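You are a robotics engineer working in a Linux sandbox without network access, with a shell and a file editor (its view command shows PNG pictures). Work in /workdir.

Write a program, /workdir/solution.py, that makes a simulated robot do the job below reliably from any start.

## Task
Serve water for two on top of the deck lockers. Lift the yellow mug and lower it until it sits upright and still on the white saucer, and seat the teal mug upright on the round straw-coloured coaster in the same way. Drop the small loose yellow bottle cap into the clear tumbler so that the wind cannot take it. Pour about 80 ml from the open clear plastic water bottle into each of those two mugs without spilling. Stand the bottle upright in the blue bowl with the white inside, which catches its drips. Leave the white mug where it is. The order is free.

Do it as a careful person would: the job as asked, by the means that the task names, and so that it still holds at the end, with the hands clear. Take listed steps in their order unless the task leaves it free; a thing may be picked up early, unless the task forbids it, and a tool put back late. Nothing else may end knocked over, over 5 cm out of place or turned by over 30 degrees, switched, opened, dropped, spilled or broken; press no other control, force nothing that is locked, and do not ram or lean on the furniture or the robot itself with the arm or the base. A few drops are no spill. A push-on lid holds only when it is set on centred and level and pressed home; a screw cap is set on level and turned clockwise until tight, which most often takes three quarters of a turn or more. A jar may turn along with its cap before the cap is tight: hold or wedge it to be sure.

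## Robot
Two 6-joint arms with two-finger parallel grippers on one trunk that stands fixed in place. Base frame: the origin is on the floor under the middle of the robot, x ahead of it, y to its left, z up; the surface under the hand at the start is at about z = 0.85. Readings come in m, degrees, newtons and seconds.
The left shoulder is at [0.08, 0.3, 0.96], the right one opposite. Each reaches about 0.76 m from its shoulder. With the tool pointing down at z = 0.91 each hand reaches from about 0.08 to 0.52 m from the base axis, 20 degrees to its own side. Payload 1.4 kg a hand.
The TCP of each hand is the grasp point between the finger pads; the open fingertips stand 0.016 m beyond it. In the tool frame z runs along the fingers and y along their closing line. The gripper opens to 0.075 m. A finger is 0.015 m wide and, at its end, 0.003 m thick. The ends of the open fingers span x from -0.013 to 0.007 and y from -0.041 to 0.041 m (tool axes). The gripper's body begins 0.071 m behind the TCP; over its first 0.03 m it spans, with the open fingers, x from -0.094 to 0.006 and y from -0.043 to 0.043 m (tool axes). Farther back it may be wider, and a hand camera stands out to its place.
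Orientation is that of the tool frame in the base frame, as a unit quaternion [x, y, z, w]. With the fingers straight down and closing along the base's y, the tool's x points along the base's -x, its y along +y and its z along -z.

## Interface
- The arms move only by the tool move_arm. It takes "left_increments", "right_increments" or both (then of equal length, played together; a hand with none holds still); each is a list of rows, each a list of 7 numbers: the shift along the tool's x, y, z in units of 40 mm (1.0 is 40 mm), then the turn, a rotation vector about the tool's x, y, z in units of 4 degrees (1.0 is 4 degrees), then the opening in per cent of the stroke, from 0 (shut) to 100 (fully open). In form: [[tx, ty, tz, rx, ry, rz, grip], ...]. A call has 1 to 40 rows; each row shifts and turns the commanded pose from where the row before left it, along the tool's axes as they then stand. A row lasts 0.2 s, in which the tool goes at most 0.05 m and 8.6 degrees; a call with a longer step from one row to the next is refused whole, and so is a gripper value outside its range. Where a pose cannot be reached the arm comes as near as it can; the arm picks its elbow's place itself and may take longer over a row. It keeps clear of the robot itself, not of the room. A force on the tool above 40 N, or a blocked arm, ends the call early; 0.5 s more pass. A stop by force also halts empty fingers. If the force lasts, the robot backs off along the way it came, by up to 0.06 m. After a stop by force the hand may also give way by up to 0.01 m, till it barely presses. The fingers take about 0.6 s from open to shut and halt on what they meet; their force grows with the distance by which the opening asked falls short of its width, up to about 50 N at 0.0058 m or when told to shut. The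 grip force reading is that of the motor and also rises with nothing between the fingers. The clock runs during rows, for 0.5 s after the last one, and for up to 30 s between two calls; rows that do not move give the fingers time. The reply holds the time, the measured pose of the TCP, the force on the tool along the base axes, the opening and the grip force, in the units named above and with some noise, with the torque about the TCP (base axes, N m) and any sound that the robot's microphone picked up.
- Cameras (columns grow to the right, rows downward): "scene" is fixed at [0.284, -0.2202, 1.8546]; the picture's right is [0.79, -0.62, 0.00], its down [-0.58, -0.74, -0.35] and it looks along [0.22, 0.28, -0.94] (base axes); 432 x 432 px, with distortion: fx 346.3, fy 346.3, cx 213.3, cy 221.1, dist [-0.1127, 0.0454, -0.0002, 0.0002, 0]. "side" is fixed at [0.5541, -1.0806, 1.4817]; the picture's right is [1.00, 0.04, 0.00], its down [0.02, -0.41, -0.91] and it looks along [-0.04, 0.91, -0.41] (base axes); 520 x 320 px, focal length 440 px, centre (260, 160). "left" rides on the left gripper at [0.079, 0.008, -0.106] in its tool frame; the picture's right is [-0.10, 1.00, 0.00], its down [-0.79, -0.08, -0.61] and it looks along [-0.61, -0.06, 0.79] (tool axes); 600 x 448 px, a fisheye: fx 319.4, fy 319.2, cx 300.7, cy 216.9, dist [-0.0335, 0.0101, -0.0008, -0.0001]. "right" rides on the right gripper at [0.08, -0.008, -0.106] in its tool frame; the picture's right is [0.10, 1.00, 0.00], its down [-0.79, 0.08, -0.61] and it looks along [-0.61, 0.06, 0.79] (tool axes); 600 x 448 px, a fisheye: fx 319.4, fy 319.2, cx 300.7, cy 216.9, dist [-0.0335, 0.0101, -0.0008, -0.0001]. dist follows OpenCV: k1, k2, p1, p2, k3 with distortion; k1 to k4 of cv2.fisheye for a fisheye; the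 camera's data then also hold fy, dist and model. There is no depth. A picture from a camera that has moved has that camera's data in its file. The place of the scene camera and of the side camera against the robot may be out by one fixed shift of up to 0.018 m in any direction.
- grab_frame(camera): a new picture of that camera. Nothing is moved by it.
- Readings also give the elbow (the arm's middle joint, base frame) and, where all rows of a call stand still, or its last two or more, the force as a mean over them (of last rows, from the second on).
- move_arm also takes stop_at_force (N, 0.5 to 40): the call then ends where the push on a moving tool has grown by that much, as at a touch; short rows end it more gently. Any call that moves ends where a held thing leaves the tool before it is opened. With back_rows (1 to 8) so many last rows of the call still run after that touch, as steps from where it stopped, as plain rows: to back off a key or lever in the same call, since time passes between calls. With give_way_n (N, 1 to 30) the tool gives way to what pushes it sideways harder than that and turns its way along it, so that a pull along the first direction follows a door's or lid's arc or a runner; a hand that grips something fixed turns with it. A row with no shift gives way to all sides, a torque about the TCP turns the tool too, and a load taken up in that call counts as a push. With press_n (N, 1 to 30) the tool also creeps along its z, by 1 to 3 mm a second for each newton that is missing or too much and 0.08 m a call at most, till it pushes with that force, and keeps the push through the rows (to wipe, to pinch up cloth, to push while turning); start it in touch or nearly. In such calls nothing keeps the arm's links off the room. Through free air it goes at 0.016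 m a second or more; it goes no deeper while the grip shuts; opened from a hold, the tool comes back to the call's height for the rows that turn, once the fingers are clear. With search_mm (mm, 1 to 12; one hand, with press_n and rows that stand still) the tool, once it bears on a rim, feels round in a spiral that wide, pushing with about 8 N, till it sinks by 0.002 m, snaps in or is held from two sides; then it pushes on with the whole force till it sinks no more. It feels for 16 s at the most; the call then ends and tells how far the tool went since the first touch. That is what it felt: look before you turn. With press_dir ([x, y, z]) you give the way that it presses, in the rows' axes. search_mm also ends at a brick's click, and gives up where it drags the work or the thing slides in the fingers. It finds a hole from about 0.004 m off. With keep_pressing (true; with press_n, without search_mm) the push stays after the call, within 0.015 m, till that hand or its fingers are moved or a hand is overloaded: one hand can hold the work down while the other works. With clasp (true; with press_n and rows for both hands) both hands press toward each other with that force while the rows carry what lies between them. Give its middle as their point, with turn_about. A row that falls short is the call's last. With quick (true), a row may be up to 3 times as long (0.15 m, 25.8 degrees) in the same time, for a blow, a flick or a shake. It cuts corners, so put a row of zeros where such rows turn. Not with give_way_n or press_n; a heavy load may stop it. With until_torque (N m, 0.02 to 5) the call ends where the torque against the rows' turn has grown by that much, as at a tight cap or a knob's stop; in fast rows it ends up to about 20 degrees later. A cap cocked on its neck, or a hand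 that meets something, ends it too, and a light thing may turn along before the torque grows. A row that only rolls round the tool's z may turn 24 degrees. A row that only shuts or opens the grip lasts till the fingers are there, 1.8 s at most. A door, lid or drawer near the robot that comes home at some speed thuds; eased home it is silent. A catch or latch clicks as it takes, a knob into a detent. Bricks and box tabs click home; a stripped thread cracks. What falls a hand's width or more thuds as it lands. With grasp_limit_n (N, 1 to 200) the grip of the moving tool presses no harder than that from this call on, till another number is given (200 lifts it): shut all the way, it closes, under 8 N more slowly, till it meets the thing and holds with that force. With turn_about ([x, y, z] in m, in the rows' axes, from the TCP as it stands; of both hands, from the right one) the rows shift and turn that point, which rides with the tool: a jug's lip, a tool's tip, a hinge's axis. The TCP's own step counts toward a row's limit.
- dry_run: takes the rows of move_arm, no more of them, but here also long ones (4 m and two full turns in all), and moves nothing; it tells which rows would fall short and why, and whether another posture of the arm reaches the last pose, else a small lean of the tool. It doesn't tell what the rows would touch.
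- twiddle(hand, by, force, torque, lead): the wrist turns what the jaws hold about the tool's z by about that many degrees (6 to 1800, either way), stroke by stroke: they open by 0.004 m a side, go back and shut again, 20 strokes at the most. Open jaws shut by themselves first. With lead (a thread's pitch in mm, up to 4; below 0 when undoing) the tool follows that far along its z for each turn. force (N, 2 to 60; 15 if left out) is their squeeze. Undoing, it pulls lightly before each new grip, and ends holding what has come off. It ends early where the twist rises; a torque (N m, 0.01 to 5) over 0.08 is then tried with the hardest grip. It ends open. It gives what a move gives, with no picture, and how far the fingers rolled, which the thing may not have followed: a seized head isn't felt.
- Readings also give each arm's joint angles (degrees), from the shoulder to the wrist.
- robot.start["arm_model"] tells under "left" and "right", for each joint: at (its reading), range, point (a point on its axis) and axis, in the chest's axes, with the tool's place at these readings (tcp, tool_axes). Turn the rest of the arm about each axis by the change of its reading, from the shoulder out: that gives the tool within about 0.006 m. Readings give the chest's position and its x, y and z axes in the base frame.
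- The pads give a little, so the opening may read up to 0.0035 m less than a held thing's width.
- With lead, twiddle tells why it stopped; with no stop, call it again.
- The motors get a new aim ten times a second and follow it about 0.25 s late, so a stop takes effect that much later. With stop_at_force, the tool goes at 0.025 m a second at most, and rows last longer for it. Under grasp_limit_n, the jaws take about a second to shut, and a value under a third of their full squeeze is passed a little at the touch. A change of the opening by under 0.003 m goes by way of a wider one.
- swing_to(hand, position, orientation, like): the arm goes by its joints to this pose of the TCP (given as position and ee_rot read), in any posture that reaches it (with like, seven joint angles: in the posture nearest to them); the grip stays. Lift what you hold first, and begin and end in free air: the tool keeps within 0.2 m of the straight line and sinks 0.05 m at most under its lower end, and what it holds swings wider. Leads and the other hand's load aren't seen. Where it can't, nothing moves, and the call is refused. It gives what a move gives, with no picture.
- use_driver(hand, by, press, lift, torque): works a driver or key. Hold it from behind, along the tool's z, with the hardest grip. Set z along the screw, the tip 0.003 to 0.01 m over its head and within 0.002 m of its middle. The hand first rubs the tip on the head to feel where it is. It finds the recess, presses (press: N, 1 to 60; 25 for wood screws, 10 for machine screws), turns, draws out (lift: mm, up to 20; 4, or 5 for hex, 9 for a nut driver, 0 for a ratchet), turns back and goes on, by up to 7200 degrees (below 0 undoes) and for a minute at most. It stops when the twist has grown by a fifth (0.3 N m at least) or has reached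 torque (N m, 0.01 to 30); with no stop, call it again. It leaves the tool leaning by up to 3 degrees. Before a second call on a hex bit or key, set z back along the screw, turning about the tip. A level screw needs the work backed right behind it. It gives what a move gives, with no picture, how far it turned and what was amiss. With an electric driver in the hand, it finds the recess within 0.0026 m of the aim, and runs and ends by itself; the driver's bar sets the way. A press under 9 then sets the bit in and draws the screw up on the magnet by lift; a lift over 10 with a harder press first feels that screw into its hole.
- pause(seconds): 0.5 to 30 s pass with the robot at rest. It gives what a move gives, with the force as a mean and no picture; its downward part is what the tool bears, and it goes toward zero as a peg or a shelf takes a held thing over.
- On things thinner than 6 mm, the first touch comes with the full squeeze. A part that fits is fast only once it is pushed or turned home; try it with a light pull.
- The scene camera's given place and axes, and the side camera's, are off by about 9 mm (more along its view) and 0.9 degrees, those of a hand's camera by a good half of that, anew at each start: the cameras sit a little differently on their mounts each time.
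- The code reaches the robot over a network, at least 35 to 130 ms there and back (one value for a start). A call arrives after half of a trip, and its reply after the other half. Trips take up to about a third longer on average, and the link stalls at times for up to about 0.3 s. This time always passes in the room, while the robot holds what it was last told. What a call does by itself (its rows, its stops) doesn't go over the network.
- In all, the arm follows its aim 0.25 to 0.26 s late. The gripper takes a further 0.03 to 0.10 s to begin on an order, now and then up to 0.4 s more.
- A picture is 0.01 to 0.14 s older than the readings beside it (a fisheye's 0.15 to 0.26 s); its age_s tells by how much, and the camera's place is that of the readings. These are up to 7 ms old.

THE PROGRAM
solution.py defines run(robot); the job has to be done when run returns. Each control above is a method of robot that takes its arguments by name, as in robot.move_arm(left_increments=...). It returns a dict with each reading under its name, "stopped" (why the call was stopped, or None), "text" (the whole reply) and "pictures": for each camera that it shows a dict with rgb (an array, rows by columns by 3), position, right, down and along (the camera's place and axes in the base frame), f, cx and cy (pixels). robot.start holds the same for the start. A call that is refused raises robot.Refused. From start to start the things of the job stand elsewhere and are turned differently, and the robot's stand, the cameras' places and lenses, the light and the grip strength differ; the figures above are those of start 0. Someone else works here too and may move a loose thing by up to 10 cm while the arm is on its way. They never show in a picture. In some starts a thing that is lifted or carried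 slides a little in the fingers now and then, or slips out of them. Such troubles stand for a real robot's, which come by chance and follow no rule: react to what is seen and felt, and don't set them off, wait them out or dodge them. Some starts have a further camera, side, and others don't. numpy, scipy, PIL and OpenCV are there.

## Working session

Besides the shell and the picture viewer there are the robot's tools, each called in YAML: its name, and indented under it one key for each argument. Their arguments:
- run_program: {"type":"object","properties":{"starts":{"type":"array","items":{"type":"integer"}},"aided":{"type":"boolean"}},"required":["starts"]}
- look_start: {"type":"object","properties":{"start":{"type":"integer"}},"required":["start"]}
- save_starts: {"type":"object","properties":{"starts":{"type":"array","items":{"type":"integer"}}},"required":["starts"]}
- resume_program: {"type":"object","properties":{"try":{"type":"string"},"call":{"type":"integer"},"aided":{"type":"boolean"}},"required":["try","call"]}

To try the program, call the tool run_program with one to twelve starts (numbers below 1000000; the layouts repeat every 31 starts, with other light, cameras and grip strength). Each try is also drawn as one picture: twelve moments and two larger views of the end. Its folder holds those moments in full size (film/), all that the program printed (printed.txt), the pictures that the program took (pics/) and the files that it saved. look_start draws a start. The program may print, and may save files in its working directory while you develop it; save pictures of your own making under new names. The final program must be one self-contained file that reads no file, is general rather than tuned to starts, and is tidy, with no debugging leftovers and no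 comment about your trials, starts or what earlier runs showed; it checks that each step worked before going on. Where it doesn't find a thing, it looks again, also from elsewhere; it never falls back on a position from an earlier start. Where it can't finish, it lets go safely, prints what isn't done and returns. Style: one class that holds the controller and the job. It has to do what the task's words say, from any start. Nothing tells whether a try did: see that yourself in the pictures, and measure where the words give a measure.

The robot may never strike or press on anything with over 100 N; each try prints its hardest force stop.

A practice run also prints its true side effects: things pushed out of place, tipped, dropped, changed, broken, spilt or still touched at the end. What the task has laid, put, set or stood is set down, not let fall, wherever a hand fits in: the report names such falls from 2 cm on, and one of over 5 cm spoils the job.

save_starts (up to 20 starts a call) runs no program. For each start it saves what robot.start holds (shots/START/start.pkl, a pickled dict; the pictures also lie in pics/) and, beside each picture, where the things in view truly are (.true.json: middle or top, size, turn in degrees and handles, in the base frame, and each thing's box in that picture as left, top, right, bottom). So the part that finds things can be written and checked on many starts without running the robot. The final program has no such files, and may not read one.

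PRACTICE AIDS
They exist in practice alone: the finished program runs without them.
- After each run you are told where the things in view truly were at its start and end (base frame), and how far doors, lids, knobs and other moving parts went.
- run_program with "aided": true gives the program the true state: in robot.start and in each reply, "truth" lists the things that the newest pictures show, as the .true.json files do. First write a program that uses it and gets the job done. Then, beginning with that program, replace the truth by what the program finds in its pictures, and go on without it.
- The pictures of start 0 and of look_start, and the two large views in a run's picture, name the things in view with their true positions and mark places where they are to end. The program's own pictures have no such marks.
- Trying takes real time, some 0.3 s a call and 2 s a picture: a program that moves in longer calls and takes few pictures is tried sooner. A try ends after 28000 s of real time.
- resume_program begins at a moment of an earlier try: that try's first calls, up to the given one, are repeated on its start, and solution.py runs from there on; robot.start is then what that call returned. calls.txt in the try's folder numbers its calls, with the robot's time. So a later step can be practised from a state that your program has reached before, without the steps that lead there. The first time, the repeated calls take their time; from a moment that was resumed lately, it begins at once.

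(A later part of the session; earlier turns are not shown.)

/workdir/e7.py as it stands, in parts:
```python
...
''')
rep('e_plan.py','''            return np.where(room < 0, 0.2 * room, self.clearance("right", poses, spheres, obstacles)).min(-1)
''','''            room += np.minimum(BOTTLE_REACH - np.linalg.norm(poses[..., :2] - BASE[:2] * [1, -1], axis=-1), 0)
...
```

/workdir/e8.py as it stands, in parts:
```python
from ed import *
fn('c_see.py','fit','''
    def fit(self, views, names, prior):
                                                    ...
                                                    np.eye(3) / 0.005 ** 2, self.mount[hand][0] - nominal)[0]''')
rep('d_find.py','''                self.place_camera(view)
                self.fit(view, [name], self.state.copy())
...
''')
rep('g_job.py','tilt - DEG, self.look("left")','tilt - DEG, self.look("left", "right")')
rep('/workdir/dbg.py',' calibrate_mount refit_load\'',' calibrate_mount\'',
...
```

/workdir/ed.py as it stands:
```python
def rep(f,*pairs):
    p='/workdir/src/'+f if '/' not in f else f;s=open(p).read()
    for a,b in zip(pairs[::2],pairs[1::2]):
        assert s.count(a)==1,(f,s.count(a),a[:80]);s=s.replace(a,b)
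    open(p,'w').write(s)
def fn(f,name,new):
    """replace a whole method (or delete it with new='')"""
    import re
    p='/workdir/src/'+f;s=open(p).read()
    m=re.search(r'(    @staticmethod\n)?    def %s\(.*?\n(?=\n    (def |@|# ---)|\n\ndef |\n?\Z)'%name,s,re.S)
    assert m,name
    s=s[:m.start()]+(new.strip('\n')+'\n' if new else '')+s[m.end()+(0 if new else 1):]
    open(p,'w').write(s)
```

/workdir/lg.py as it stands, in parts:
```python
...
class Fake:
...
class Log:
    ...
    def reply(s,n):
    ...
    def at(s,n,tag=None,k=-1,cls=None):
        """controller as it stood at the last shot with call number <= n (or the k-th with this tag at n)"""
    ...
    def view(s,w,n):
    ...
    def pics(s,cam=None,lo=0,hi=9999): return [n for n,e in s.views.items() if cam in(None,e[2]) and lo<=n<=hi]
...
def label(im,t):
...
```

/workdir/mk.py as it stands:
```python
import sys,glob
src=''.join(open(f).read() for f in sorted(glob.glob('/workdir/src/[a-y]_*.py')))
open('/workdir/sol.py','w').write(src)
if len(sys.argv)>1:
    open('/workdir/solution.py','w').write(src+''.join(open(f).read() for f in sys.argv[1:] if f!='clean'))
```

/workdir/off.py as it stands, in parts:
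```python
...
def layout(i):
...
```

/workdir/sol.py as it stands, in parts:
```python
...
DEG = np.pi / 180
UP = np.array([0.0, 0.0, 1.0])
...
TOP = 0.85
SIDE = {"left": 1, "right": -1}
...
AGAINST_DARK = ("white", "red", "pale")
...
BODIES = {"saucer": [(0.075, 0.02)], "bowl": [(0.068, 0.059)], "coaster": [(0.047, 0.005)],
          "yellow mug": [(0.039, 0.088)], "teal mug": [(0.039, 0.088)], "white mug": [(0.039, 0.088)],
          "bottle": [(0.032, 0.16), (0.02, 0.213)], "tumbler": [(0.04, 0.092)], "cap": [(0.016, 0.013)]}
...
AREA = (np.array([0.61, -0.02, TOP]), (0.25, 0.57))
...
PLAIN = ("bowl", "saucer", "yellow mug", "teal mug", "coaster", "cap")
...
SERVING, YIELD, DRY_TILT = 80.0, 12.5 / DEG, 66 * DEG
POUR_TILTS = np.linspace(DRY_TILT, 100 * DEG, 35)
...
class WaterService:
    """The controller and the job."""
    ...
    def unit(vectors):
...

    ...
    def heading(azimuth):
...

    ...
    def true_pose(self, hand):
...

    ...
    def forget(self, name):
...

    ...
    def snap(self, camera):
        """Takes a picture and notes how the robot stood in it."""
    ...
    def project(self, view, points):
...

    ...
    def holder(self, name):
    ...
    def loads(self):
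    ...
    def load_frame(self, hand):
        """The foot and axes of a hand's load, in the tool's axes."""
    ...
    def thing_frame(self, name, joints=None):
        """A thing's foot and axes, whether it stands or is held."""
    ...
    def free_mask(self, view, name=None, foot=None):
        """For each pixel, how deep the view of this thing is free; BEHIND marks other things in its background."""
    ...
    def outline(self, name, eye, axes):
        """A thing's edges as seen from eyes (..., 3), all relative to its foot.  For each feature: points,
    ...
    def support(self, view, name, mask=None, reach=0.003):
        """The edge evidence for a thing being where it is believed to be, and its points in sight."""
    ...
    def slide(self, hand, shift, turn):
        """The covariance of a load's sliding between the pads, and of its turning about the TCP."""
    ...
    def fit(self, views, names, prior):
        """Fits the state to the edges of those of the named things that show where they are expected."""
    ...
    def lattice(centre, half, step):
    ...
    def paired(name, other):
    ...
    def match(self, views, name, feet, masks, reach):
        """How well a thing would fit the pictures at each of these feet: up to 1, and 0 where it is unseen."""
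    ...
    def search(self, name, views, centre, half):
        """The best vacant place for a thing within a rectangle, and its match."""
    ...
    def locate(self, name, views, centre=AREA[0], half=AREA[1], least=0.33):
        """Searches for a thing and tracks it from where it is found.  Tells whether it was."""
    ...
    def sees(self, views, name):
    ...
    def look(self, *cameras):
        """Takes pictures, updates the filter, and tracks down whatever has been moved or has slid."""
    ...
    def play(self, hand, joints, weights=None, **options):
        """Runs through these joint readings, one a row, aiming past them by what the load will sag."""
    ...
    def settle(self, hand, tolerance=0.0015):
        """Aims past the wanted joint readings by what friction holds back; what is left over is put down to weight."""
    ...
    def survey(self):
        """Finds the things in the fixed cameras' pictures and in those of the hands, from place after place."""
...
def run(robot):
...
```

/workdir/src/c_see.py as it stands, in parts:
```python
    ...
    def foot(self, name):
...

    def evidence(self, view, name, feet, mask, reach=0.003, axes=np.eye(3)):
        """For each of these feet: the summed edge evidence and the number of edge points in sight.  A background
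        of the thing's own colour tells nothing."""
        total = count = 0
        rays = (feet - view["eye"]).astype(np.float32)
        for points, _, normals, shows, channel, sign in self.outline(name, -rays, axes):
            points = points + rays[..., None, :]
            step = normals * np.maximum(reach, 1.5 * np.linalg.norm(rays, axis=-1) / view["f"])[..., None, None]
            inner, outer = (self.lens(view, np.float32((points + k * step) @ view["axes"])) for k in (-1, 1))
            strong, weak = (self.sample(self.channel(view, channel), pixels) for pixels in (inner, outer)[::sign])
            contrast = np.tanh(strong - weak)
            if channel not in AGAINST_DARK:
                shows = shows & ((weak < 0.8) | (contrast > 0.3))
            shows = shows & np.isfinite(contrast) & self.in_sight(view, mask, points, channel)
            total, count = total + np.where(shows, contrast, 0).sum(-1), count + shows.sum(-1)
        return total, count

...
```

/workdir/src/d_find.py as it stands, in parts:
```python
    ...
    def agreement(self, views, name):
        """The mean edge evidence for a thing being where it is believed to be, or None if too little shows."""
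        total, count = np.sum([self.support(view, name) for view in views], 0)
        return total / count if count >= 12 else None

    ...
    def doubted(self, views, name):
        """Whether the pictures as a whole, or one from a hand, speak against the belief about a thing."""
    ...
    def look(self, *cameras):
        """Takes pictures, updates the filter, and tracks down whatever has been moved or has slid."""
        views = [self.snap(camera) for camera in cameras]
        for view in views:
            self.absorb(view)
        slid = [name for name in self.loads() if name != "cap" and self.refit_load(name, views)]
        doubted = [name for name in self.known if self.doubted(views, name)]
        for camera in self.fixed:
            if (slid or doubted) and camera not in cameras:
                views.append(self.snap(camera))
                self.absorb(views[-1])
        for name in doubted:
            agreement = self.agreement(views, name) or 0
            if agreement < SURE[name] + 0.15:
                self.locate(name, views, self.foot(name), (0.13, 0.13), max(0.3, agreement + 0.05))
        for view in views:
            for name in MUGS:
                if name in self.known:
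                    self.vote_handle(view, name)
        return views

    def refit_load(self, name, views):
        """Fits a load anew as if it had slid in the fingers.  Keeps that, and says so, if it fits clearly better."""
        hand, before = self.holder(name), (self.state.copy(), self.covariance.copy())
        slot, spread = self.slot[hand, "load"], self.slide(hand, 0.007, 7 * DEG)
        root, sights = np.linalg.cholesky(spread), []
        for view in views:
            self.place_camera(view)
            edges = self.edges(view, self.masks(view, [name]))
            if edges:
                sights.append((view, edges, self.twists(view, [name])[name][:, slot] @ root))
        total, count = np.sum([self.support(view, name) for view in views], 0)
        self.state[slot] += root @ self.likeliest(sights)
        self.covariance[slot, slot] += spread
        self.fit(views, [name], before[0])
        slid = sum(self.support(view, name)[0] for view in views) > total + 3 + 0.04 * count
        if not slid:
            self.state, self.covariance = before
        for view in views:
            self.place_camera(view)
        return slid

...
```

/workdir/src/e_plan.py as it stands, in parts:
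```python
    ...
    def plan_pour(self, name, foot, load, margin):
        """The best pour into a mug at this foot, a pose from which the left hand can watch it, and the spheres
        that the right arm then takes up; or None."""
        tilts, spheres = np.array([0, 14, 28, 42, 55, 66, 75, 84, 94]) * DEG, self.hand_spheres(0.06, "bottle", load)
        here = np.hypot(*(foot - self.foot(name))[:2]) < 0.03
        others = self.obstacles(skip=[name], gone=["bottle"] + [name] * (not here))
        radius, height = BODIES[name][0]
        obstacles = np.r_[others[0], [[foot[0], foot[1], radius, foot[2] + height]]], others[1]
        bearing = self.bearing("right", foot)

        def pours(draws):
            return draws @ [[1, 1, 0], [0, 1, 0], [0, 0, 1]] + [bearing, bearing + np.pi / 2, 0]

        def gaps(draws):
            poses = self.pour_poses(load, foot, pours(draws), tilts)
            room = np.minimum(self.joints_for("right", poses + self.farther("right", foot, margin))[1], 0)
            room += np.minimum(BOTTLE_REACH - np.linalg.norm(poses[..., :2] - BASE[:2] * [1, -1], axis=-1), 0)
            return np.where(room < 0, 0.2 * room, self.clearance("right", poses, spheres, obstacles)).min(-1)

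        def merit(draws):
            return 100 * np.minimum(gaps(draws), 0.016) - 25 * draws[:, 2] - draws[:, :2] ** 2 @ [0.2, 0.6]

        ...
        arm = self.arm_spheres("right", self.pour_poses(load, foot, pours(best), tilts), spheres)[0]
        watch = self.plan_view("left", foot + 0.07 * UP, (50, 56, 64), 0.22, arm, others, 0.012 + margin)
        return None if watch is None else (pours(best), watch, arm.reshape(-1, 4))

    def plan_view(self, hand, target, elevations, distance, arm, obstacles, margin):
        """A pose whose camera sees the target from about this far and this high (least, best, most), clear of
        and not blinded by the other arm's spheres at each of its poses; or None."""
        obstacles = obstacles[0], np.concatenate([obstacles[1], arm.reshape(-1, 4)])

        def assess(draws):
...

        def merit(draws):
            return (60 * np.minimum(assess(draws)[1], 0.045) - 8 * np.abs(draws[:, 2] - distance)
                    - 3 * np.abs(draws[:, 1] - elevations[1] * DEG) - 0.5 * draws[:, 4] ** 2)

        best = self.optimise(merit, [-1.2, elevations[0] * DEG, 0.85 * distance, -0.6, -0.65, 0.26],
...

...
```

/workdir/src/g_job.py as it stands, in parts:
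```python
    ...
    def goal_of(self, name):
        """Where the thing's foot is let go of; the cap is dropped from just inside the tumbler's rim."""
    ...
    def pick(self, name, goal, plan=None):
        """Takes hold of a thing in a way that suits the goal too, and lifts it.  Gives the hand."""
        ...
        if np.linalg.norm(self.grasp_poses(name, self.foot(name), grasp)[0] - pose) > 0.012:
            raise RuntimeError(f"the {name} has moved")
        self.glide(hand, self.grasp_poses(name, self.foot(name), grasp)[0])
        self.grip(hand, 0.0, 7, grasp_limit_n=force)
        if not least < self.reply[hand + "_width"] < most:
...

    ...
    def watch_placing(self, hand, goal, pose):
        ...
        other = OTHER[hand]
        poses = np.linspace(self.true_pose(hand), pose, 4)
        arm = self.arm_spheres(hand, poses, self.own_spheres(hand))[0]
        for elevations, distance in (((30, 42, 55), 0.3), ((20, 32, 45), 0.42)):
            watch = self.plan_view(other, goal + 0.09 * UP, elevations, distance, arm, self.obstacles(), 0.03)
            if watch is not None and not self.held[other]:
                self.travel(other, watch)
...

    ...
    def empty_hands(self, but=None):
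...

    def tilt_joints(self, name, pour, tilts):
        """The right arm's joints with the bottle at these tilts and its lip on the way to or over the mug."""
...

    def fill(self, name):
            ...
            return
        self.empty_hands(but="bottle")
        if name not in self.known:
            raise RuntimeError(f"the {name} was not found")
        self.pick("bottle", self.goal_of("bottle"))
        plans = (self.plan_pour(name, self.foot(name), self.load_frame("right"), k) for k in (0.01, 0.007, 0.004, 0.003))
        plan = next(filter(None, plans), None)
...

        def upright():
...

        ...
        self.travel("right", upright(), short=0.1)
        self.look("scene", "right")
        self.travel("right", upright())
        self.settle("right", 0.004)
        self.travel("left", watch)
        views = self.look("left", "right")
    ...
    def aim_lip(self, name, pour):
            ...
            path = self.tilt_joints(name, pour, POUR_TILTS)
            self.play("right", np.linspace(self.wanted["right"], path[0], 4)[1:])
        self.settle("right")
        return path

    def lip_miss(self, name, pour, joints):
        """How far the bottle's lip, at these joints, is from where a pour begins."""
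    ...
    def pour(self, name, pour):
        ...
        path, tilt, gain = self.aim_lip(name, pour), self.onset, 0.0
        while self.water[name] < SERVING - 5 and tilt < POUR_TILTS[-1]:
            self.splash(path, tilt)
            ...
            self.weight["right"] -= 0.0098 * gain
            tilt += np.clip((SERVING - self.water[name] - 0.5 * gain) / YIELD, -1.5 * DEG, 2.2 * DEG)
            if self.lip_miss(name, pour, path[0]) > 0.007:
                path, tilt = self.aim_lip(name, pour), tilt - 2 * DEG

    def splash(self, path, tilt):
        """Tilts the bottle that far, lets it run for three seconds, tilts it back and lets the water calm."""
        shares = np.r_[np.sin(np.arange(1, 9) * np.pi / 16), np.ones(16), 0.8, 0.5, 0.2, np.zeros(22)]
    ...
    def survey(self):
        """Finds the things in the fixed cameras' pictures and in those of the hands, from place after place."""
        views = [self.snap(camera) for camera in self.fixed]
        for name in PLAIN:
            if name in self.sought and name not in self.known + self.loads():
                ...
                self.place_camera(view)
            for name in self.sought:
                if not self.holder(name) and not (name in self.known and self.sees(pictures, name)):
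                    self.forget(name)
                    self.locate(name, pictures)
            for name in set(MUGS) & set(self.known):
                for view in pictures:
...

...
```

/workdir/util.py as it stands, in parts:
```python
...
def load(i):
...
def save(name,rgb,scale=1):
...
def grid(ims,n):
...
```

```bash
cd /workdir && cat rl.py | head -50; sed -n 1,40p off.py; ls shots | tr '\n' ' '; for r in runs/*; do [ -f $r/log.pkl ] && echo -n "$(basename $r) "; done
```

```text
"""replay every look of a run from its logged prior state with the present code; print those that differ/doubt"""
from lg import *
import time
class Rep(WaterService):
    def snap(s,c):
        k=[n for n in s.todo if s.L.views[n][2]==c]
        if not k: raise KeyError(c)
        s.todo.remove(k[0]); return s.L.view(s,k[0])
def line(w,V): return ' | '.join(v['camera'][:2]+' '+' '.join('%s%d'%(n[:3],100*a) for n in w.known+w.loads() if (a:=w.agreement([v],n)) is not None) for v in V)
def replay(run,lo=0,hi=9999,show=False):
    L=Log(run); S=L.shots; bad=tot=0
    for i,e in enumerate(S):
        if e[0]!='before' or not lo<=e[1]<=hi: continue
        a=next((x for x in S[i+1:] if x[0]=='after'),None)
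        if a is None: break
        ns=L.pics(None,e[1]+1,a[1])
        w=Rep(Fake(L.start)); w.L=L; w.todo=list(ns)
        for f,v in copy.deepcopy(e[2]).items(): setattr(w,f,v)
        w.reply=L.reply(e[1]); V=[w.snap(L.views[n][2]) for n in ns]
        for v in V: w.absorb(v)
        for v in V: w.place_camera(v)
        d=[n for n in w.known+w.loads() if w.doubted(V,n) and not(n=='cap' and w.holder(n))]; tot+=1; bad+=bool(d)
        if d or show: print(run,ns,d,line(w,V)[:230],flush=True)
    print(run,bad,'of',tot)
if __name__=='__main__':
    replay(sys.argv[1],*map(int,sys.argv[2:]))
import pickle,numpy as np,cv2,json,time
from sol import *
import sol
from util import save,grid,truth,load
np.set_printoptions(precision=1,suppress=True,linewidth=200)
def named(T):
    o={};y={}
    ms=sorted([t for t in T if t['name']=='mug'],key=lambda t:-t['centre'][1])
    for t in T:
        n={'woven coaster':'coaster','lid':'cap','deck tumbler':'tumbler','saucer':'saucer','picnic water bottle':'bottle','bowl':'bowl'}.get(t['name'])
        c=np.array([*t['centre'][:2],t['foot_top_z'][0]]) if 'foot_top_z' in t else None
        if t['name']=='mug':
            n='yellow mug' if c[1]>.17 else 'teal mug' if c[1]>-.22 else 'white mug';c[:2]-=.0195*np.array([np.cos(np.radians(t['yaw'])),np.sin(np.radians(t['yaw']))]);y[n]=np.radians(t['yaw'])
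        if n:o[n]=c
    return o,y
def layout(i):
    T={}
    for c in('scene','side','left','right'):
        for t in truth(i%31,c): T[t['name'],tuple(t['centre'])]=t
    return named(list(T.values()))
class Fake:
    def __init__(s,start): s.start=start;s.next=None
    def grab_frame(s,camera): return s.next
def replay(run):
    L=pickle.load(open(f'/workdir/runs/{run}/log.pkl','rb'))
    w=WaterService(Fake(L[0][2]))
    def gen():
        for t,cm,r in L[1:]:
            if 'left_position' in r: w.reply=r
            for c in r.get('pictures',{}):
                w.robot.next=r; yield t,w.snap(c)
    return w,gen()
def draw(w,v,scale=1,mask=True):
    im=v['rgb'].copy()
    if mask:
        k=w.known;w.known=[];h=w.held;w.held={'left':None,'right':None};m=w.free_mask(v);w.known=k;w.held=h;im[m<.5]=im[m<.5]*.7+[60,0,60]
    im=cv2.resize(im,None,fx=scale,fy=scale,interpolation=cv2.INTER_CUBIC)
    for n in w.known+w.loads():
        f,A=w.thing_frame(n,v['joints']);m=w.free_mask(v,n,f)
        for P,T,N,s,c,sg in w.outline(n,v['eye']-f,A):
0 1 10 11 12 13 14 15 16 17 18 19 2 20 21 22 23 24 25 26 27 28 29 3 30 4 5 6 7 8 9 003_start0 004_start0 005_start0 006_start0 007_start0 007_start1 007_start12 007_start17 007_start21 007_start24 007_start27 007_start3 007_start30 007_start5 007_start8 007_start9 008_start0 008_start1 008_start17 008_start2 009_start0 009_start1 009_start12 009_start24 010_start0 010_start1 010_start12 010_start24 011_start0 011_start1 011_start12 011_start24 015_start32 015_start35 015_start39 015_start48 015_start52 015_start57 
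```

```bash
cd /workdir && cat > e.py <<'EOF'
from ed import *
rep('c_see.py','''    def evidence(self, view, name, feet, mask, reach=0.003, axes=np.eye(3)):
        """For each of these feet: the summed edge evidence and the number of edge points in sight.  A background
        of the thing's own colour tells nothing."""
''','''    def evidence(self, view, name, feet, mask, reach=0.003, axes=np.eye(3)):
        """For each of these feet: the summed edge evidence and the number of edge points in sight.  A background
        of its own colour does not speak against a single foot that is checked, but it does in a search."""
''','''            if channel not in AGAINST_DARK:
                shows''','''            if feet.ndim == 1 and sign == 1 and channel not in AGAINST_DARK:
                shows''')
EOF
python e.py; python mk.py; cat > sv.py <<'EOF'
"""replay the first survey of logged runs"""
from rl import *
class Sv(Rep):
    def travel(s,*a,**k): pass
    def park(s,h): raise StopIteration
def one(run):
    L=Log(run);S=[e for e in L.shots if e[0]=='survey']
    if not S: return
    e=S[0];nxt=[x for x in L.shots if x[0] in('seat','end','pick')][0]
    w=Sv(Fake(L.start));w.L=L;w.todo=L.pics(None,e[1]+1,nxt[1])
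    for f,v in copy.deepcopy(e[2]).items(): setattr(w,f,v)
    w.reply=L.reply(e[1]);t0=time.time()
    try: w.survey()
    except (StopIteration,KeyError) as x: print('more',repr(x),end=' ')
    from off import layout
    W,Y=layout(int(run.split('start')[1]))
    print(run,' '.join('%s%.0f'%(n[:3],1000*np.hypot(*(w.foot(n)-W[n])[:2])) if n in w.known else n[:3]+'??' for n in W),'|',' '.join('%.0f'%np.degrees((w.handle[n]-Y[n]+np.pi)%(2*np.pi)-np.pi) for n in w.handle if n in Y),'%.0fs'%(time.time()-t0),flush=True)
for r in sys.argv[1:]: one(r)
EOF
export OMP_NUM_THREADS=1; (python sv.py 015_start{32,35,39,48,52,57} > a0.txt 2>&1 &) ; python sv.py 011_start{0,1,12,24} 008_start{17,2} > a1.txt 2>&1; sleep 5; cat a0.txt a1.txt | tail -30
```

```text
015_start32 tea11 coa12 cap14 tum13 yel13 sau12 bot10 bow9 | 1 2 15s
015_start35 tea2 coa3 cap2 tum2 yel3 sau3 bot2 bow2 whi1 | -2 -2 0 17s
015_start39 tea3 coa2 cap5 tum4 yel4 sau3 bot2 bow2 whi0 | -1 1 -120 18s
015_start48 tea6 coa9 cap10 tum9 yel12 sau11 bot7 bow6 whi9 | -2 1 0 17s
015_start52 tea5 coa5 cap6 tum5 yel5 sau5 bot4 bow3 whi4 | 1 -2 0 18s
015_start57 tea8 coa9 cap8 tum9 yel8 sau8 bot10 bow11 whi10 | 1 -2 0 18s
011_start0 tea5 coa5 cap4 tum5 yel3 sau3 bot5 bow5 whi8 | -1 -3 0 15s
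011_start1 tea8 coa9 cap8 tum8 yel11 sau10 bot6 bow6 | 1 2 17s
011_start12 tea4 coa3 cap5 tum5 yel6 sau4 bot3 bow2 whi1 | -1 0 0 16s
011_start24 tea1 coa1 cap1 tum1 yel1 sau1 bot1 bow1 whi2 | 0 0 0 16s
008_start17 tea3 coa3 cap3 tum3 yel3 sau4 bot2 bow3 whi4 | -2 1 -165 20s
008_start2 tea7 coa6 cap5 tum6 yel5 sau6 bot7 bow7 whi8 | 1 2 0 19s
```

save_starts:
  starts: [131,132,133,134,135,136,137,138,139,140,141,142,143,144,145,146,147,148,149,150]

```text
shots/131: start.pkl, pics/000_scene.true.json, pics/000_right.true.json, pics/000_left.true.json, pics/000_side.true.json
shots/132: start.pkl, pics/000_scene.true.json, pics/000_right.true.json, pics/000_left.true.json, pics/000_side.true.json
shots/133: start.pkl, pics/000_scene.true.json, pics/000_right.true.json, pics/000_left.true.json, pics/000_side.true.json
shots/134: start.pkl, pics/000_scene.true.json, pics/000_right.true.json, pics/000_left.true.json, pics/000_side.true.json
shots/135: start.pkl, pics/000_scene.true.json, pics/000_right.true.json, pics/000_left.true.json, pics/000_side.true.json
shots/136: start.pkl, pics/000_scene.true.json, pics/000_right.true.json, pics/000_left.true.json, pics/000_side.true.json
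shots/137: start.pkl, pics/000_scene.true.json, pics/000_right.true.json, pics/000_left.true.json, pics/000_side.true.json
shots/138: start.pkl, pics/000_scene.true.json, pics/000_right.true.json, pics/000_left.true.json, pics/000_side.true.json
shots/139: start.pkl, pics/000_scene.true.json, pics/000_right.true.json, pics/000_left.true.json, pics/000_side.true.json
shots/140: start.pkl, pics/000_scene.true.json, pics/000_right.true.json, pics/000_left.true.json, pics/000_side.true.json
shots/141: start.pkl, pics/000_scene.true.json, pics/000_right.true.json, pics/000_left.true.json, pics/000_side.true.json
shots/142: start.pkl, pics/000_scene.true.json, pics/000_right.true.json, pics/000_left.true.json, pics/000_side.true.json
shots/143: start.pkl, pics/000_scene.true.json, pics/000_right.true.json, pics/000_left.true.json, pics/000_side.true.json
shots/144: start.pkl, pics/000_scene.true.json, pics/000_right.true.json, pics/000_left.true.json, pics/000_side.true.json
shots/145: start.pkl, pics/000_scene.true.json, pics/000_right.true.json, pics/000_left.true.json, pics/000_side.true.json
shots/146: start.pkl, pics/000_scene.true.json, pics/000_right.true.json, pics/000_left.true.json, pics/000_side.true.json
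shots/147: start.pkl, pics/000_scene.true.json, pics/000_right.true.json, pics/000_left.true.json, pics/000_side.true.json
shots/148: start.pkl, pics/000_scene.true.json, pics/000_right.true.json, pics/000_left.true.json, pics/000_side.true.json
shots/149: start.pkl, pics/000_scene.true.json, pics/000_right.true.json, pics/000_left.true.json, pics/000_side.true.json
shots/150: start.pkl, pics/000_scene.true.json, pics/000_right.true.json, pics/000_left.true.json, pics/000_side.true.json
```

```bash
cd /workdir && cat > s1.py <<'EOF'
from off import *
import sys
for i in map(int,sys.argv[1:]):
    st=load(i);w=WaterService(Fake(st));w.robot.next=st;v=w.snap('scene');W,Y=layout(i);out=[]
    for n in PLAIN:
        m=[w.free_mask(v,n)];F=w.lattice(*AREA,0.006)
        for o in w.known: F=F[np.hypot(*(F-w.foot(o))[:,:2].T)>min(BODIES[n][0][0],.065)+min(BODIES[o][0][0],.065)-.02] if not w.paired(n,o) else F
        s=w.match([v],n,F,m,.003);near=np.hypot(*(F-W[n])[:,:2].T)<.045
        ok=w.locate(n,[v],least=.36);good=ok and np.hypot(*(w.foot(n)-W[n])[:2])<.045
        a,b=s[near].max() if near.any() else 0,s[~near].max()
        if not good or a-b<.15: out.append('%s %s %.2f/%.2f'%(n[:3],'ok' if good else 'WRONG' if ok else 'none',a,b)+('@%.2f,%.2f'%tuple(F[~near][s[~near].argmax()][:2]) if ok else ''))
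    if out: print(i,'; '.join(out),flush=True)
EOF
export OMP_NUM_THREADS=1; (python s1.py $(seq 0 25) > a0.txt 2>&1 &) ; python s1.py $(seq 26 30) $(seq 131 150) > a1.txt 2>&1; sleep 8; cat a0.txt a1.txt | cut -c1-200 | head -60
```

```text
1 tea ok 0.35/0.29@0.70,-0.56; cap ok 0.68/0.57@0.69,0.23
2 tea ok 0.29/0.23@0.57,-0.54; cap WRONG 0.04/0.58@0.60,0.28
3 cap WRONG 0.01/0.57@0.62,0.31
4 cap WRONG 0.13/0.47@0.45,-0.48
7 cap WRONG 0.07/0.34@0.74,0.44
8 bow ok 0.57/0.44@0.59,0.54; yel none 0.00/0.27
9 cap ok 0.53/0.46@0.79,-0.45
10 tea none 0.29/0.14
11 cap WRONG 0.05/0.55@0.59,0.29
12 yel ok 0.41/0.29@0.66,-0.05; tea none 0.30/0.17; cap WRONG 0.57/0.57@0.59,0.42
13 bow WRONG 0.51/0.58@0.54,0.30; yel none 0.00/0.27; cap WRONG 0.05/0.46@0.41,-0.51
14 cap WRONG 0.08/0.57@0.77,0.34
15 yel ok 0.33/0.24@0.68,0.06; tea ok 0.31/0.23@0.41,0.21
16 tea none 0.25/0.13; cap WRONG 0.06/0.57@0.63,0.35
17 yel ok 0.43/0.29@0.69,-0.04
18 cap WRONG 0.09/0.56@0.62,0.32
19 tea none 0.27/0.17; cap ok 0.51/0.49@0.63,0.24
20 yel ok 0.40/0.27@0.69,-0.09; cap ok 0.69/0.57@0.68,0.24
22 tea ok 0.31/0.17@0.51,0.31; cap ok 0.68/0.54@0.62,0.27
23 bow WRONG 0.26/0.35@0.65,-0.53; cap WRONG 0.01/0.56@0.71,0.26
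24 bow ok 0.73/0.62@0.65,-0.48; yel WRONG 0.15/0.36@0.44,-0.49; cap WRONG 0.01/0.57@0.72,-0.46
25 bow ok 0.55/0.42@0.67,-0.54; tea ok 0.29/0.24@0.63,-0.52; cap ok 0.48/0.47@0.44,-0.50
27 cap WRONG 0.04/0.56@0.64,0.40
28 cap ok 0.51/0.47@0.74,-0.47
30 cap ok 0.61/0.52@0.65,0.23
131 tea ok 0.34/0.26@0.51,-0.51; cap WRONG 0.10/0.45@0.48,-0.48
132 bow ok 0.56/0.55@0.47,-0.49; yel none 0.13/0.32; tea ok 0.41/0.30@0.47,-0.51; cap WRONG 0.01/0.39@0.44,-0.46
133 tea ok 0.30/0.16@0.75,-0.49; cap WRONG 0.10/0.59@0.72,0.35
135 bow WRONG 0.53/0.59@0.67,0.30; yel WRONG 0.00/0.43@0.50,-0.50; cap WRONG 0.00/0.42@0.47,-0.48
136 tea ok 0.37/0.24@0.73,-0.43
137 bow ok 0.60/0.49@0.55,0.29; tea ok 0.39/0.24@0.69,-0.54; cap WRONG 0.04/0.53@0.53,0.26
138 cap WRONG 0.52/0.56@0.79,0.35
140 cap WRONG 0.04/0.46@0.64,0.33
142 bow WRONG 0.34/0.47@0.65,0.29; yel none 0.00/0.20; cap WRONG 0.02/0.46@0.72,-0.52
144 tea ok 0.39/0.24@0.46,0.27; cap ok 0.66/0.57@0.67,0.26
146 cap WRONG 0.54/0.55@0.61,0.29
147 cap WRONG 0.34/0.46@0.39,-0.52
149 bow ok 0.51/0.39@0.68,-0.54; tea ok 0.30/0.24@0.69,-0.51; cap WRONG 0.39/0.49@0.64,0.29
150 cap ok 0.69/0.55@0.69,0.23
```

```bash
cd /workdir && for s in 011_start0 011_start12 011_start24 015_start32 015_start39 015_start52; do echo -n "$s: "; awk '/splash/{f=1} /aim_lip/{f=1} /seat|travel/{f=0} f&&/look left/{ if (match($0,/bot-?[0-9]+/)) printf "%s ", substr($0,RSTART+3,RLENGTH-3); else printf "- "}' runs/$s/log.txt; echo;  echo -n "   right: "; awk '/pick bottle/{f=1} /step_back right/{f=0} f&&/look right/{ if (match($0,/bot-?[0-9]+/)) printf "%s ", substr($0,RSTART+3,RLENGTH-3); else printf "- "}' runs/$s/log.txt; echo; done; grep "load bottle\|SLID\|splash\|measure" runs/015_start52/log.txt | sed 's/.*inhand/inhand/;s/(.TRUE.*tilt.,//;s/, \[0.*//' | cut -c1-100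 | head -64 | paste - - - - | sed 's/  */ /g' | cut -c1-230
```

```text
011_start0: - - - - - - - - - - - - - - 
   right: 78 27 45 58 39 62 68 66 47 39 83 80 55 20 47 
011_start12: 76 76 76 70 69 65 67 68 68 69 - - - - - - - - - - 
   right: 77 -23 48 69 65 60 57 59 70 72 71 61 42 40 39 49 4 51 
011_start24: - - - - - - - - - - 55 55 65 - - 65 
   right: 76 40 66 46 37 45 38 37 34 49 - - 42 24 18 
015_start32: 85 82 79 78 80 78 75 75 77 77 58 61 61 58 65 59 
   right: 75 31 54 51 46 59 49 66 63 56 57 62 60 67 67 63 58 61 58 62 63 68 64 63 67 25 61 
015_start39: 70 73 70 68 71 68 68 67 66 67 63 61 60 56 57 
   right: 82 94 68 60 56 58 69 75 64 62 67 62 68 65 71 63 53 64 70 80 70 76 48 54 68 57 
015_start52: 21 - - - - - - - - - - 78 73 71 73 77 
   right: 62 43 83 76 67 74 26 66 64 62 64 65 67 57 54 53 56 79 77 85 55 29 57 90 67 60 65 70 68 70 67 77 75 75 
inhand [86.2 0. 16.5] [-55.7 -0.4 -13.3] W 3.9 w 58.8 2	inhand [88. -0.7 13.4] [-56. -0.1 -12.2] W 3.9 w 58.8 1	inhand [87.7 -0.9 13.9] [-56. -0.1 -12.3] W 3.9 w 58.8 2	inhand [87.8 0.3 17. ] [-55.6 -1. -13.8] W 3.9 w 58.9 65
 98 202.6 SLID bottle	inhand [87.6 -0.5 17.3] [-55.8 1. -13. ] W 3.9 w 58.9 67	104 211.1 splash . 71.0	108 222.2 SLID bottle
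inhand [87. -0.3 17.3] [-55.7 1.2 -13.5] W 4.0 w 58.8 65	110 222.2 measure teal mug 3.6 W 4.0 tilt 65.8 [65]	110 222.2 splash . 73.2	114 238.4 SLID bottle
inhand [87.1 -0.5 17.1] [-55.7 2. -13.3] W 4.0 w 58.8 65	116 238.4 measure teal mug 4.3 W 4.0 tilt 66.0 [65]	116 238.4 splash . 75.4	120 254.5 SLID bottle
inhand [87.4 -0.3 17.8] [-55.7 1.8 -13.5] W 4.0 w 58.8 65	122 254.5 measure teal mug 0.8 W 4.0 tilt 65.9 [65]	122 254.5 splash . 77.6	126 269.6 SLID bottle
inhand [86.9 -0.7 17.8] [-55.6 1.8 -13.7] W 4.0 w 58.8 65	128 269.6 measure teal mug 0.0 W 4.0 tilt 66.4 [65]	128 269.6 splash . 79.8	132 285.6 SLID bottle
inhand [87.4 -0.4 17.8] [-55.7 1.5 -13.4] W 4.0 w 58.8 65	134 285.6 measure teal mug 3.1 W 4.0 tilt 66.2 [65]	134 285.6 splash . 82.0	138 302.7 SLID bottle
inhand [87.5 -1.3 17.2] [-55.6 1.6 -13.8] W 4.0 w 58.7 65	140 302.7 measure teal mug 21.9 W 4.0 tilt 66.0 [65]	140 302.7 splash . 84.2	144 319.5 SLID bottle
inhand [87.8 -1.7 17.2] [-55.6 1.7 -13.9] W 3.8 w 58.7 64	146 319.5 measure teal mug 62.3 W 3.8 tilt 65.6 [64]	146 319.5 splash . 84.0	inhand [88.1 -0.2 17.3] [-55.6 0.1 -14. ] W 3.4 w 58.7 64
152 336.3 measure teal mug 63.9 W 3.4 tilt 64.5 [64]	152 336.3 splash . 85.2	156 353.1 SLID bottle	inhand [88.3 -1.8 16.3] [-55.7 2.1 -13.3] W 3.4 w 58.7 64
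158 353.1 measure teal mug 90.8 W 3.4 tilt 66.6 [64]	inhand [88. -0.7 14.8] [-55.8 1.3 -12.7] W 3.1 w 58.7 3	inhand [86.4 -0.3 16.8] [-55.6 0.9 -13.8] W 3.1 w 58.7 1	inhand [85.3 -0.2 18.4] [-55.6 0.8 -14. ] W 3.1 w 58.7 1
inhand [86.1 0.1 13.4] [-56.2 0.2 -11. ] W 3.0 w 58.2 1	inhand [86.5 -0.1 12.7] [-56.3 0.2 -10.8] W 3.0 w 58.2 1	inhand [87.7 -1. 10.5] [-56.4 0.3 -10.2] W 3.0 w 58.2 0	inhand [88.1 -1.5 10.8] [-56.2 0.7 -11.1] W 3.0 w 58.2 65
inhand [88. -1.8 10.8] [-56.2 0.8 -11.2] W 3.0 w 58.2 66	313 646.0 splash . 84.2	inhand [87.9 -1.9 10.9] [-56.2 1. -11.1] W 3.0 w 58.0 66	317 657.0 measure yellow mug 27.2 W 3.0 tilt 66.2 [66]
317 657.0 splash . 86.4	inhand [87.8 -2.1 11. ] [-56.2 1.1 -11.3] W 2.7 w 58.0 66	321 670.7 measure yellow mug 61.0 W 2.7 tilt 66.2 [66]	321 670.7 splash . 86.6
inhand [87.7 -2. 11.1] [-56.2 1.1 -11.1] W 2.4 w 58.0 66	325 683.8 measure yellow mug 75.5 W 2.4 tilt 65.9 [66]	inhand [87.4 -1.7 11.8] [-56.2 1.1 -11.1] W 2.3 w 57.8 1	inhand [86.7 -1.6 13.1] [-56.1 1. -11.8] W 2.3 w 57.8 1
inhand [86.5 -1.7 13. ] [-56.1 1.1 -11.5] W 2.3 w 57.8 1			
```

```bash
cd /workdir && cat > ov2.py <<'EOF'
from lg import *
ims=[]
for a in sys.argv[1:]:
    r,n=a.split('/');L=Log(r);n=[k for k in L.pics('left') if k>=int(n)][0]
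    e=[x for x in L.shots if x[0]=='after' and x[1]>=n][0];w=L.at(e[1],'after',0);v=L.view(w,n)
    im=v['rgb'].copy();f,A=w.thing_frame('bottle',v['joints']);m=w.free_mask(v,'bottle',f);D=np.linalg.norm(f+.2*A[:,2]-v['eye'])
    im[m<D]=im[m<D]*.7+[70,0,70]
    for P,_,N,sh,ch,sg in w.outline('bottle',v['eye']-f,A):
        for q in w.project(v,f+P[sh]): cv2.circle(im,tuple(int(x) for x in q.clip(-999,999)),1,(0,255,0),-1)
    ims.append(label(cv2.resize(im,None,fx=.7,fy=.7,interpolation=cv2.INTER_AREA),f'{r} {n}'))
save('a.png',grid(ims,3))
EOF
grep -n "measure" runs/011_start0/log.txt | cut -c1-50 | sed -n '1p;$p'; python ov2.py 011_start0/120 011_start0/170 015_start52/136 015_start52/319 015_start32/150 015_start39/190
```

```text
222:158 274.1  measure teal mug 0.0 W 4.2 tilt 65.
292:193 387.1  measure yellow mug 85.5 W 2.9 tilt 
```

View /workdir/v/a.png

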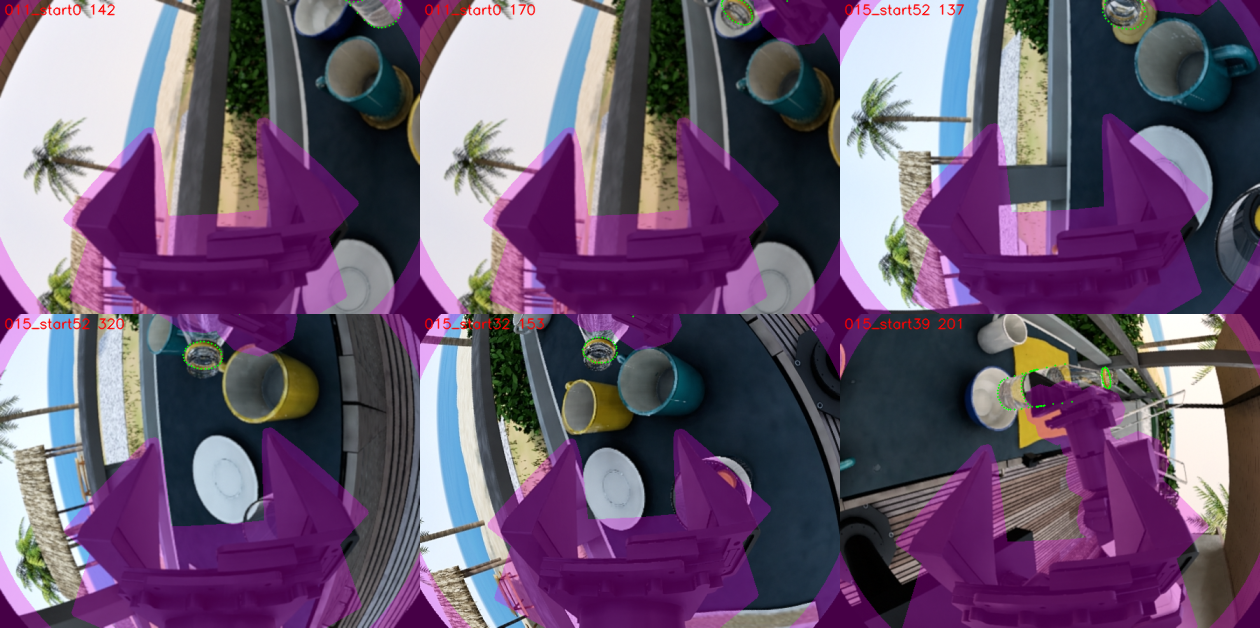

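```bash
cd /workdir && cat > e.py <<'EOF'
from ed import *
rep('d_find.py','''        slid = [name for name in self.loads() if name != "cap" and self.refit_load(name, views)]
''','''        slid = [name for name in self.loads()
                if name != "cap" and (self.refit_load(name, views) or self.doubted(views, name))]
''','''        for name in doubted:
            agreement =''','''        for name in slid:
            if self.doubted(views, name):
                self.refit_load(name, views, self.likeliest_drop(name, views))
        for name in doubted:
            agreement =''','''    def refit_load(self, name, views):
        """Fits a load anew as if it had slid in the fingers.  Keeps that, and says so, if it fits clearly better."""
        hand, before = self.holder(name), (self.state.copy(), self.covariance.copy())
        slot, spread = self.slot[hand, "load"], self.slide(hand, 0.007, 7 * DEG)
        root, sights = np.linalg.cholesky(spread), []
        for view in views:
''','''    def likeliest_drop(self, name, views):
        """How far along its own axis a load has run down through the fingers, by the pictures."""
        foot, axes = self.thing_frame(name)
        drops = np.arange(0, 0.08, 0.002)
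        feet = foot - np.outer(drops, axes[:, 2])
        totals = sum(self.evidence(view, name, feet, self.free_mask(view, name, foot), 0.004, axes)[0] for view in views)
        return drops[np.argmax(totals - 1e3 * (feet[:, 2] < TOP - 0.008) * (drops > 0))]

    def refit_load(self, name, views, drop=0.0):
        """Fits a load anew as if it had slid in the fingers.  Keeps that, and says so, if it fits clearly better."""
        hand, before = self.holder(name), (self.state.copy(), self.covariance.copy())
        total, count = np.sum([self.support(view, name) for view in views], 0)
        slot = self.slot[hand, "load"]
        self.state[slot] -= np.r_[drop * self.load_frame(hand)[1][:, 2], 0, 0, 0]
        prior, spread = self.state.copy(), self.slide(hand, 0.007, 7 * DEG)
        root, sights = np.linalg.cholesky(spread), []
        for view in views:
''','''        total, count = np.sum([self.support(view, name) for view in views], 0)
        self.state[slot] += root''','''        self.state[slot] += root''','self.fit(views, [name], before[0])','self.fit(views, [name], prior)')
EOF
python e.py; python mk.py; cat rs.py
```

```text
"""continuous replay of the looks in a call range; prints the load against truth"""
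from rl import *
class R2(Rep):
    def snap(s,c):
        try: return super().snap(c)
        except KeyError: s.fixed_missing=True; raise
    def refit_load(s,n,v):
        t=time.time();r=super().refit_load(n,v);s.note='%s %.2fs'%('SLID' if r else '',time.time()-t);return r
def looks(L,lo,hi):
    S=L.shots
    for i,e in enumerate(S):
        if e[0]=='before' and lo<=e[1]<=hi:
            a=next((x for x in S[i+1:] if x[0]=='after'),None)
            if a: yield e,L.pics(None,e[1]+1,a[1])
def mk(L,e):
    w=R2(Fake(L.start)); w.L=L
    for f,v in copy.deepcopy(e[2]).items(): setattr(w,f,v)
    return w
def step(w,L,e,ns):
    w.todo=list(ns);w.reply=L.reply(e[1]);w.fixed=[];w.note=''
    return w.look(*[L.views[n][2] for n in ns])
if __name__=='__main__':
    L=Log(sys.argv[1]);w=None
    for e,ns in looks(L,int(sys.argv[2]),int(sys.argv[3])):
        w=w or mk(L,e)
        if w.held!=e[2]['held']: break
        V=step(w,L,e,ns)
        for h,n in w.held.items():
            if n:
                f,A=w.thing_frame(n);lf,lA=w.load_frame(h);c=f+A[:,2]*BODIES[n][-1][1]/2
                t=min((t for k in ns for t in L.truth(k) if 'tilt' in t),key=lambda t:np.linalg.norm(t['centre']-c))
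                print(ns[-1],''.join(v['camera'][:2] for v in V),lf*1000,np.degrees(lA[1:,2]),'tilt %.1f/%d'%(np.degrees(np.arccos(A[2,2])),t['tilt']),'err',(c-t['centre'])*1000,[int(100*(w.agreement([v],n) or 0)) for v in V],w.note)
```

```bash
cd /workdir && cat > e.py <<'EOF'
from ed import *
rep('e_plan.py','''        watch = self.plan_view("left", foot + 0.07 * UP, (50, 56, 64), 0.22, arm, others, 0.012 + margin)
''','''        targets = foot + np.outer([0.07, 0.12 + best[2]], UP) - np.outer([0, 0.02], self.heading(pours(best)[1]))
        watch = self.plan_view("left", targets, (50, 56, 64), 0.22, arm, others, 0.012 + margin)
''','''    def plan_view(self, hand, target, elevations, distance, arm, obstacles, margin):
        """A pose whose camera sees the target from about this far and this high (least, best, most), clear of
        and not blinded by the other arm's spheres at each of its poses; or None."""
        obstacles = obstacles[0], np.concatenate([obstacles[1], arm.reshape(-1, 4)])
''','''    def plan_view(self, hand, targets, elevations, distance, arm, obstacles, margin):
        """A pose whose camera sees the first of two targets from about this far and this high (least, best, most)
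        and if it can the second, clear of and not blinded by the other arm's spheres at its poses; or None."""
        target, obstacles = targets[0], (obstacles[0], np.concatenate([obstacles[1], arm.reshape(-1, 4)]))
''','''            return (60 * np.minimum(assess(draws)[1], 0.045) - 8 * np.abs(draws[:, 2] - distance)
                    - 3 * np.abs(draws[:, 1] - elevations[1] * DEG) - 0.5 * draws[:, 4] ** 2)
''','''            poses, gaps = assess(draws)
            local = np.einsum("ni,nij->nj", targets[1] - poses[:, :3], self.axes(poses)) - self.mount[hand][0]
            rays = self.unit(local @ self.mount[hand][1])
            astray = np.maximum(np.abs(rays[:, :2] + [0, 0.33]) - [0.58, 0.15], 0).sum(-1)
            return (60 * np.minimum(gaps, 0.045) - 8 * np.abs(draws[:, 2] - distance) - 6 * astray
                    - 3 * np.abs(draws[:, 1] - elevations[1] * DEG) - 0.5 * draws[:, 4] ** 2)
''')
rep('g_job.py','''            watch = self.plan_view(other, goal + 0.09 * UP, elevations, distance, arm, self.obstacles(), 0.03)
''','''            watch = self.plan_view(other, targets, elevations, distance, arm, self.obstacles(), 0.03)
''','''        poses = np.linspace(self.true_pose(hand), pose, 4)
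''','''        poses, targets = np.linspace(self.true_pose(hand), pose, 4), goal + np.outer([0.09, 0.05], UP)
''','''        self.empty_hands(but="bottle")
        if name not in self.known:
            raise RuntimeError(f"the {name} was not found")
        self.pick("bottle", self.goal_of("bottle"))
''','''        self.empty_hands(but=None if self.bottle_slipped() else "bottle")
        if name not in self.known:
            raise RuntimeError(f"the {name} was not found")
        self.pick("bottle", self.goal_of("bottle"))
        self.check_bottle()
''','''        self.look("scene", "right")
        self.travel("right", upright())
''','''        self.look("scene", "right")
        self.check_bottle()
        self.travel("right", upright())
''','''            raise RuntimeError(f"the {name} has moved")
        tilts =''','''            raise RuntimeError(f"the {name} has moved")
        self.check_bottle(views)
        tilts =''','''            self.play("right", np.linspace(self.wanted["right"], path[0], 4)[1:])
        self.settle("right")
''','''            self.play("right", np.linspace(self.wanted["right"], path[0], 4)[1:])
        self.check_bottle(views)
        self.settle("right")
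''','''            tilt += np.clip((SERVING - self.water[name] - 0.5 * gain) / YIELD, -1.5 * DEG, 2.2 * DEG)
            if self.lip_miss(name, pour, path[0]) > 0.007:
''','''            tilt += np.clip((SERVING - self.water[name] - 0.5 * gain) / YIELD, -1.5 * DEG, 2.2 * DEG)
            if self.water[name] > SERVING - 5:
                return
            self.check_bottle(views)
            if self.lip_miss(name, pour, path[0]) > 0.007:
''','''        while self.water[name] < SERVING - 5 and tilt < POUR_TILTS[-1]:''','''        while tilt < POUR_TILTS[-1]:''',
'''    def tilt_joints(self''','''    def bottle_slipped(self):
        """Whether the bottle has run so far down that the fingers are near its shoulder."""
        foot, lie = self.load_frame("right")
        return self.held["right"] == "bottle" and -foot @ lie[:, 2] > 0.12

    def check_bottle(self, views=()):
        """Lets a pour go on only with a good hold on the bottle, and with the bottle seen where it is aimed from."""
        if self.bottle_slipped():
            raise RuntimeError("the bottle has slipped in the fingers")
        if views and (self.doubted([view for view in views if view["camera"] == "left"], "bottle")
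                      or not self.sees([view for view in views if view["camera"] in SIDE], "bottle")):
            raise RuntimeError("the bottle does not show where it is believed to be")

    def tilt_joints(self''',
'''        views = [self.snap(camera) for camera in self.fixed]
        for name in PLAIN:''','''        views, guessed = [self.snap(camera) for camera in self.fixed], set(PLAIN) - set(self.known)
        for name in PLAIN:''','''            for name in self.sought:
                if not self.holder(name) and not (name in self.known and self.sees(pictures, name)):
                    self.forget(name)
                    self.locate(name, pictures)
''','''            for name in list(self.known):
                if name in guessed or not self.sees(pictures, name):
                    self.forget(name)
            guessed.clear()
            for name in self.sought:
                if name not in self.known + self.loads():
                    self.locate(name, pictures)
''')
EOF
python e.py; python mk.py; export OMP_NUM_THREADS=1; (python sv.py 015_start{32,35,39,48,52,57} > a0.txt 2>&1 &) ; python sv.py 011_start{0,1,12,24} 008_start{17,2} > a1.txt 2>&1; sleep 5; cat a0.txt a1.txt | tail -30; python rs.py 015_start48 145 200 | cut -c1-170
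```

```text
015_start32 tea11 coa11 cap13 tum12 yel12 sau12 bot10 bow9 | 1 2 28s
015_start35 tea2 coa3 cap2 tum2 yel3 sau3 bot2 bow1 whi1 | -2 -2 0 27s
015_start39 tea3 coa2 cap5 tum4 yel4 sau3 bot2 bow2 whi1 | -1 1 -120 29s
015_start48 tea7 coa9 cap10 tum10 yel12 sau11 bot7 bow6 whi9 | -2 1 0 28s
015_start52 tea6 coa5 cap6 tum5 yel5 sau5 bot4 bow3 whi4 | 1 -2 0 29s
015_start57 tea9 coa9 cap8 tum9 yel8 sau8 bot10 bow11 whi11 | 1 -2 0 30s
011_start0 tea5 coa5 cap4 tum5 yel4 sau3 bot5 bow5 whi7 | -1 -3 0 25s
011_start1 tea8 coa9 cap8 tum8 yel11 sau10 bot6 bow6 | 1 -3 28s
011_start12 tea3 coa3 cap5 tum5 yel5 sau4 bot4 bow3 whi2 | -1 0 0 27s
011_start24 tea1 coa0 cap0 tum0 yel0 sau0 bot1 bow1 whi1 | 0 0 0 27s
008_start17 tea3 coa3 cap3 tum2 yel3 sau4 bot3 bow3 whi4 | -2 1 -165 30s
008_start2 tea7 coa6 cap5 tum6 yel5 sau6 bot7 bow7 whi8 | 1 2 0 30sTraceback (most recent call last):
  File "/workdir/rs.py", line 27, in <module>
    V=step(w,L,e,ns)
  File "/workdir/rs.py", line 21, in step
    return w.look(*[L.views[n][2] for n in ns])
           ~~~~~~^^^^^^^^^^^^^^^^^^^^^^^^^^^^^^
  File "/workdir/sol.py", line 736, in look
    self.refit_load(name, views, self.likeliest_drop(name, views))
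    ~~~~~~~~~~~~~~~^^^^^^^^^^^^^^^^^^^^^^^^^^^^^^^^^^^^^^^^^^^^^^^
TypeError: R2.refit_load() takes 3 positional arguments but 4 were given
```

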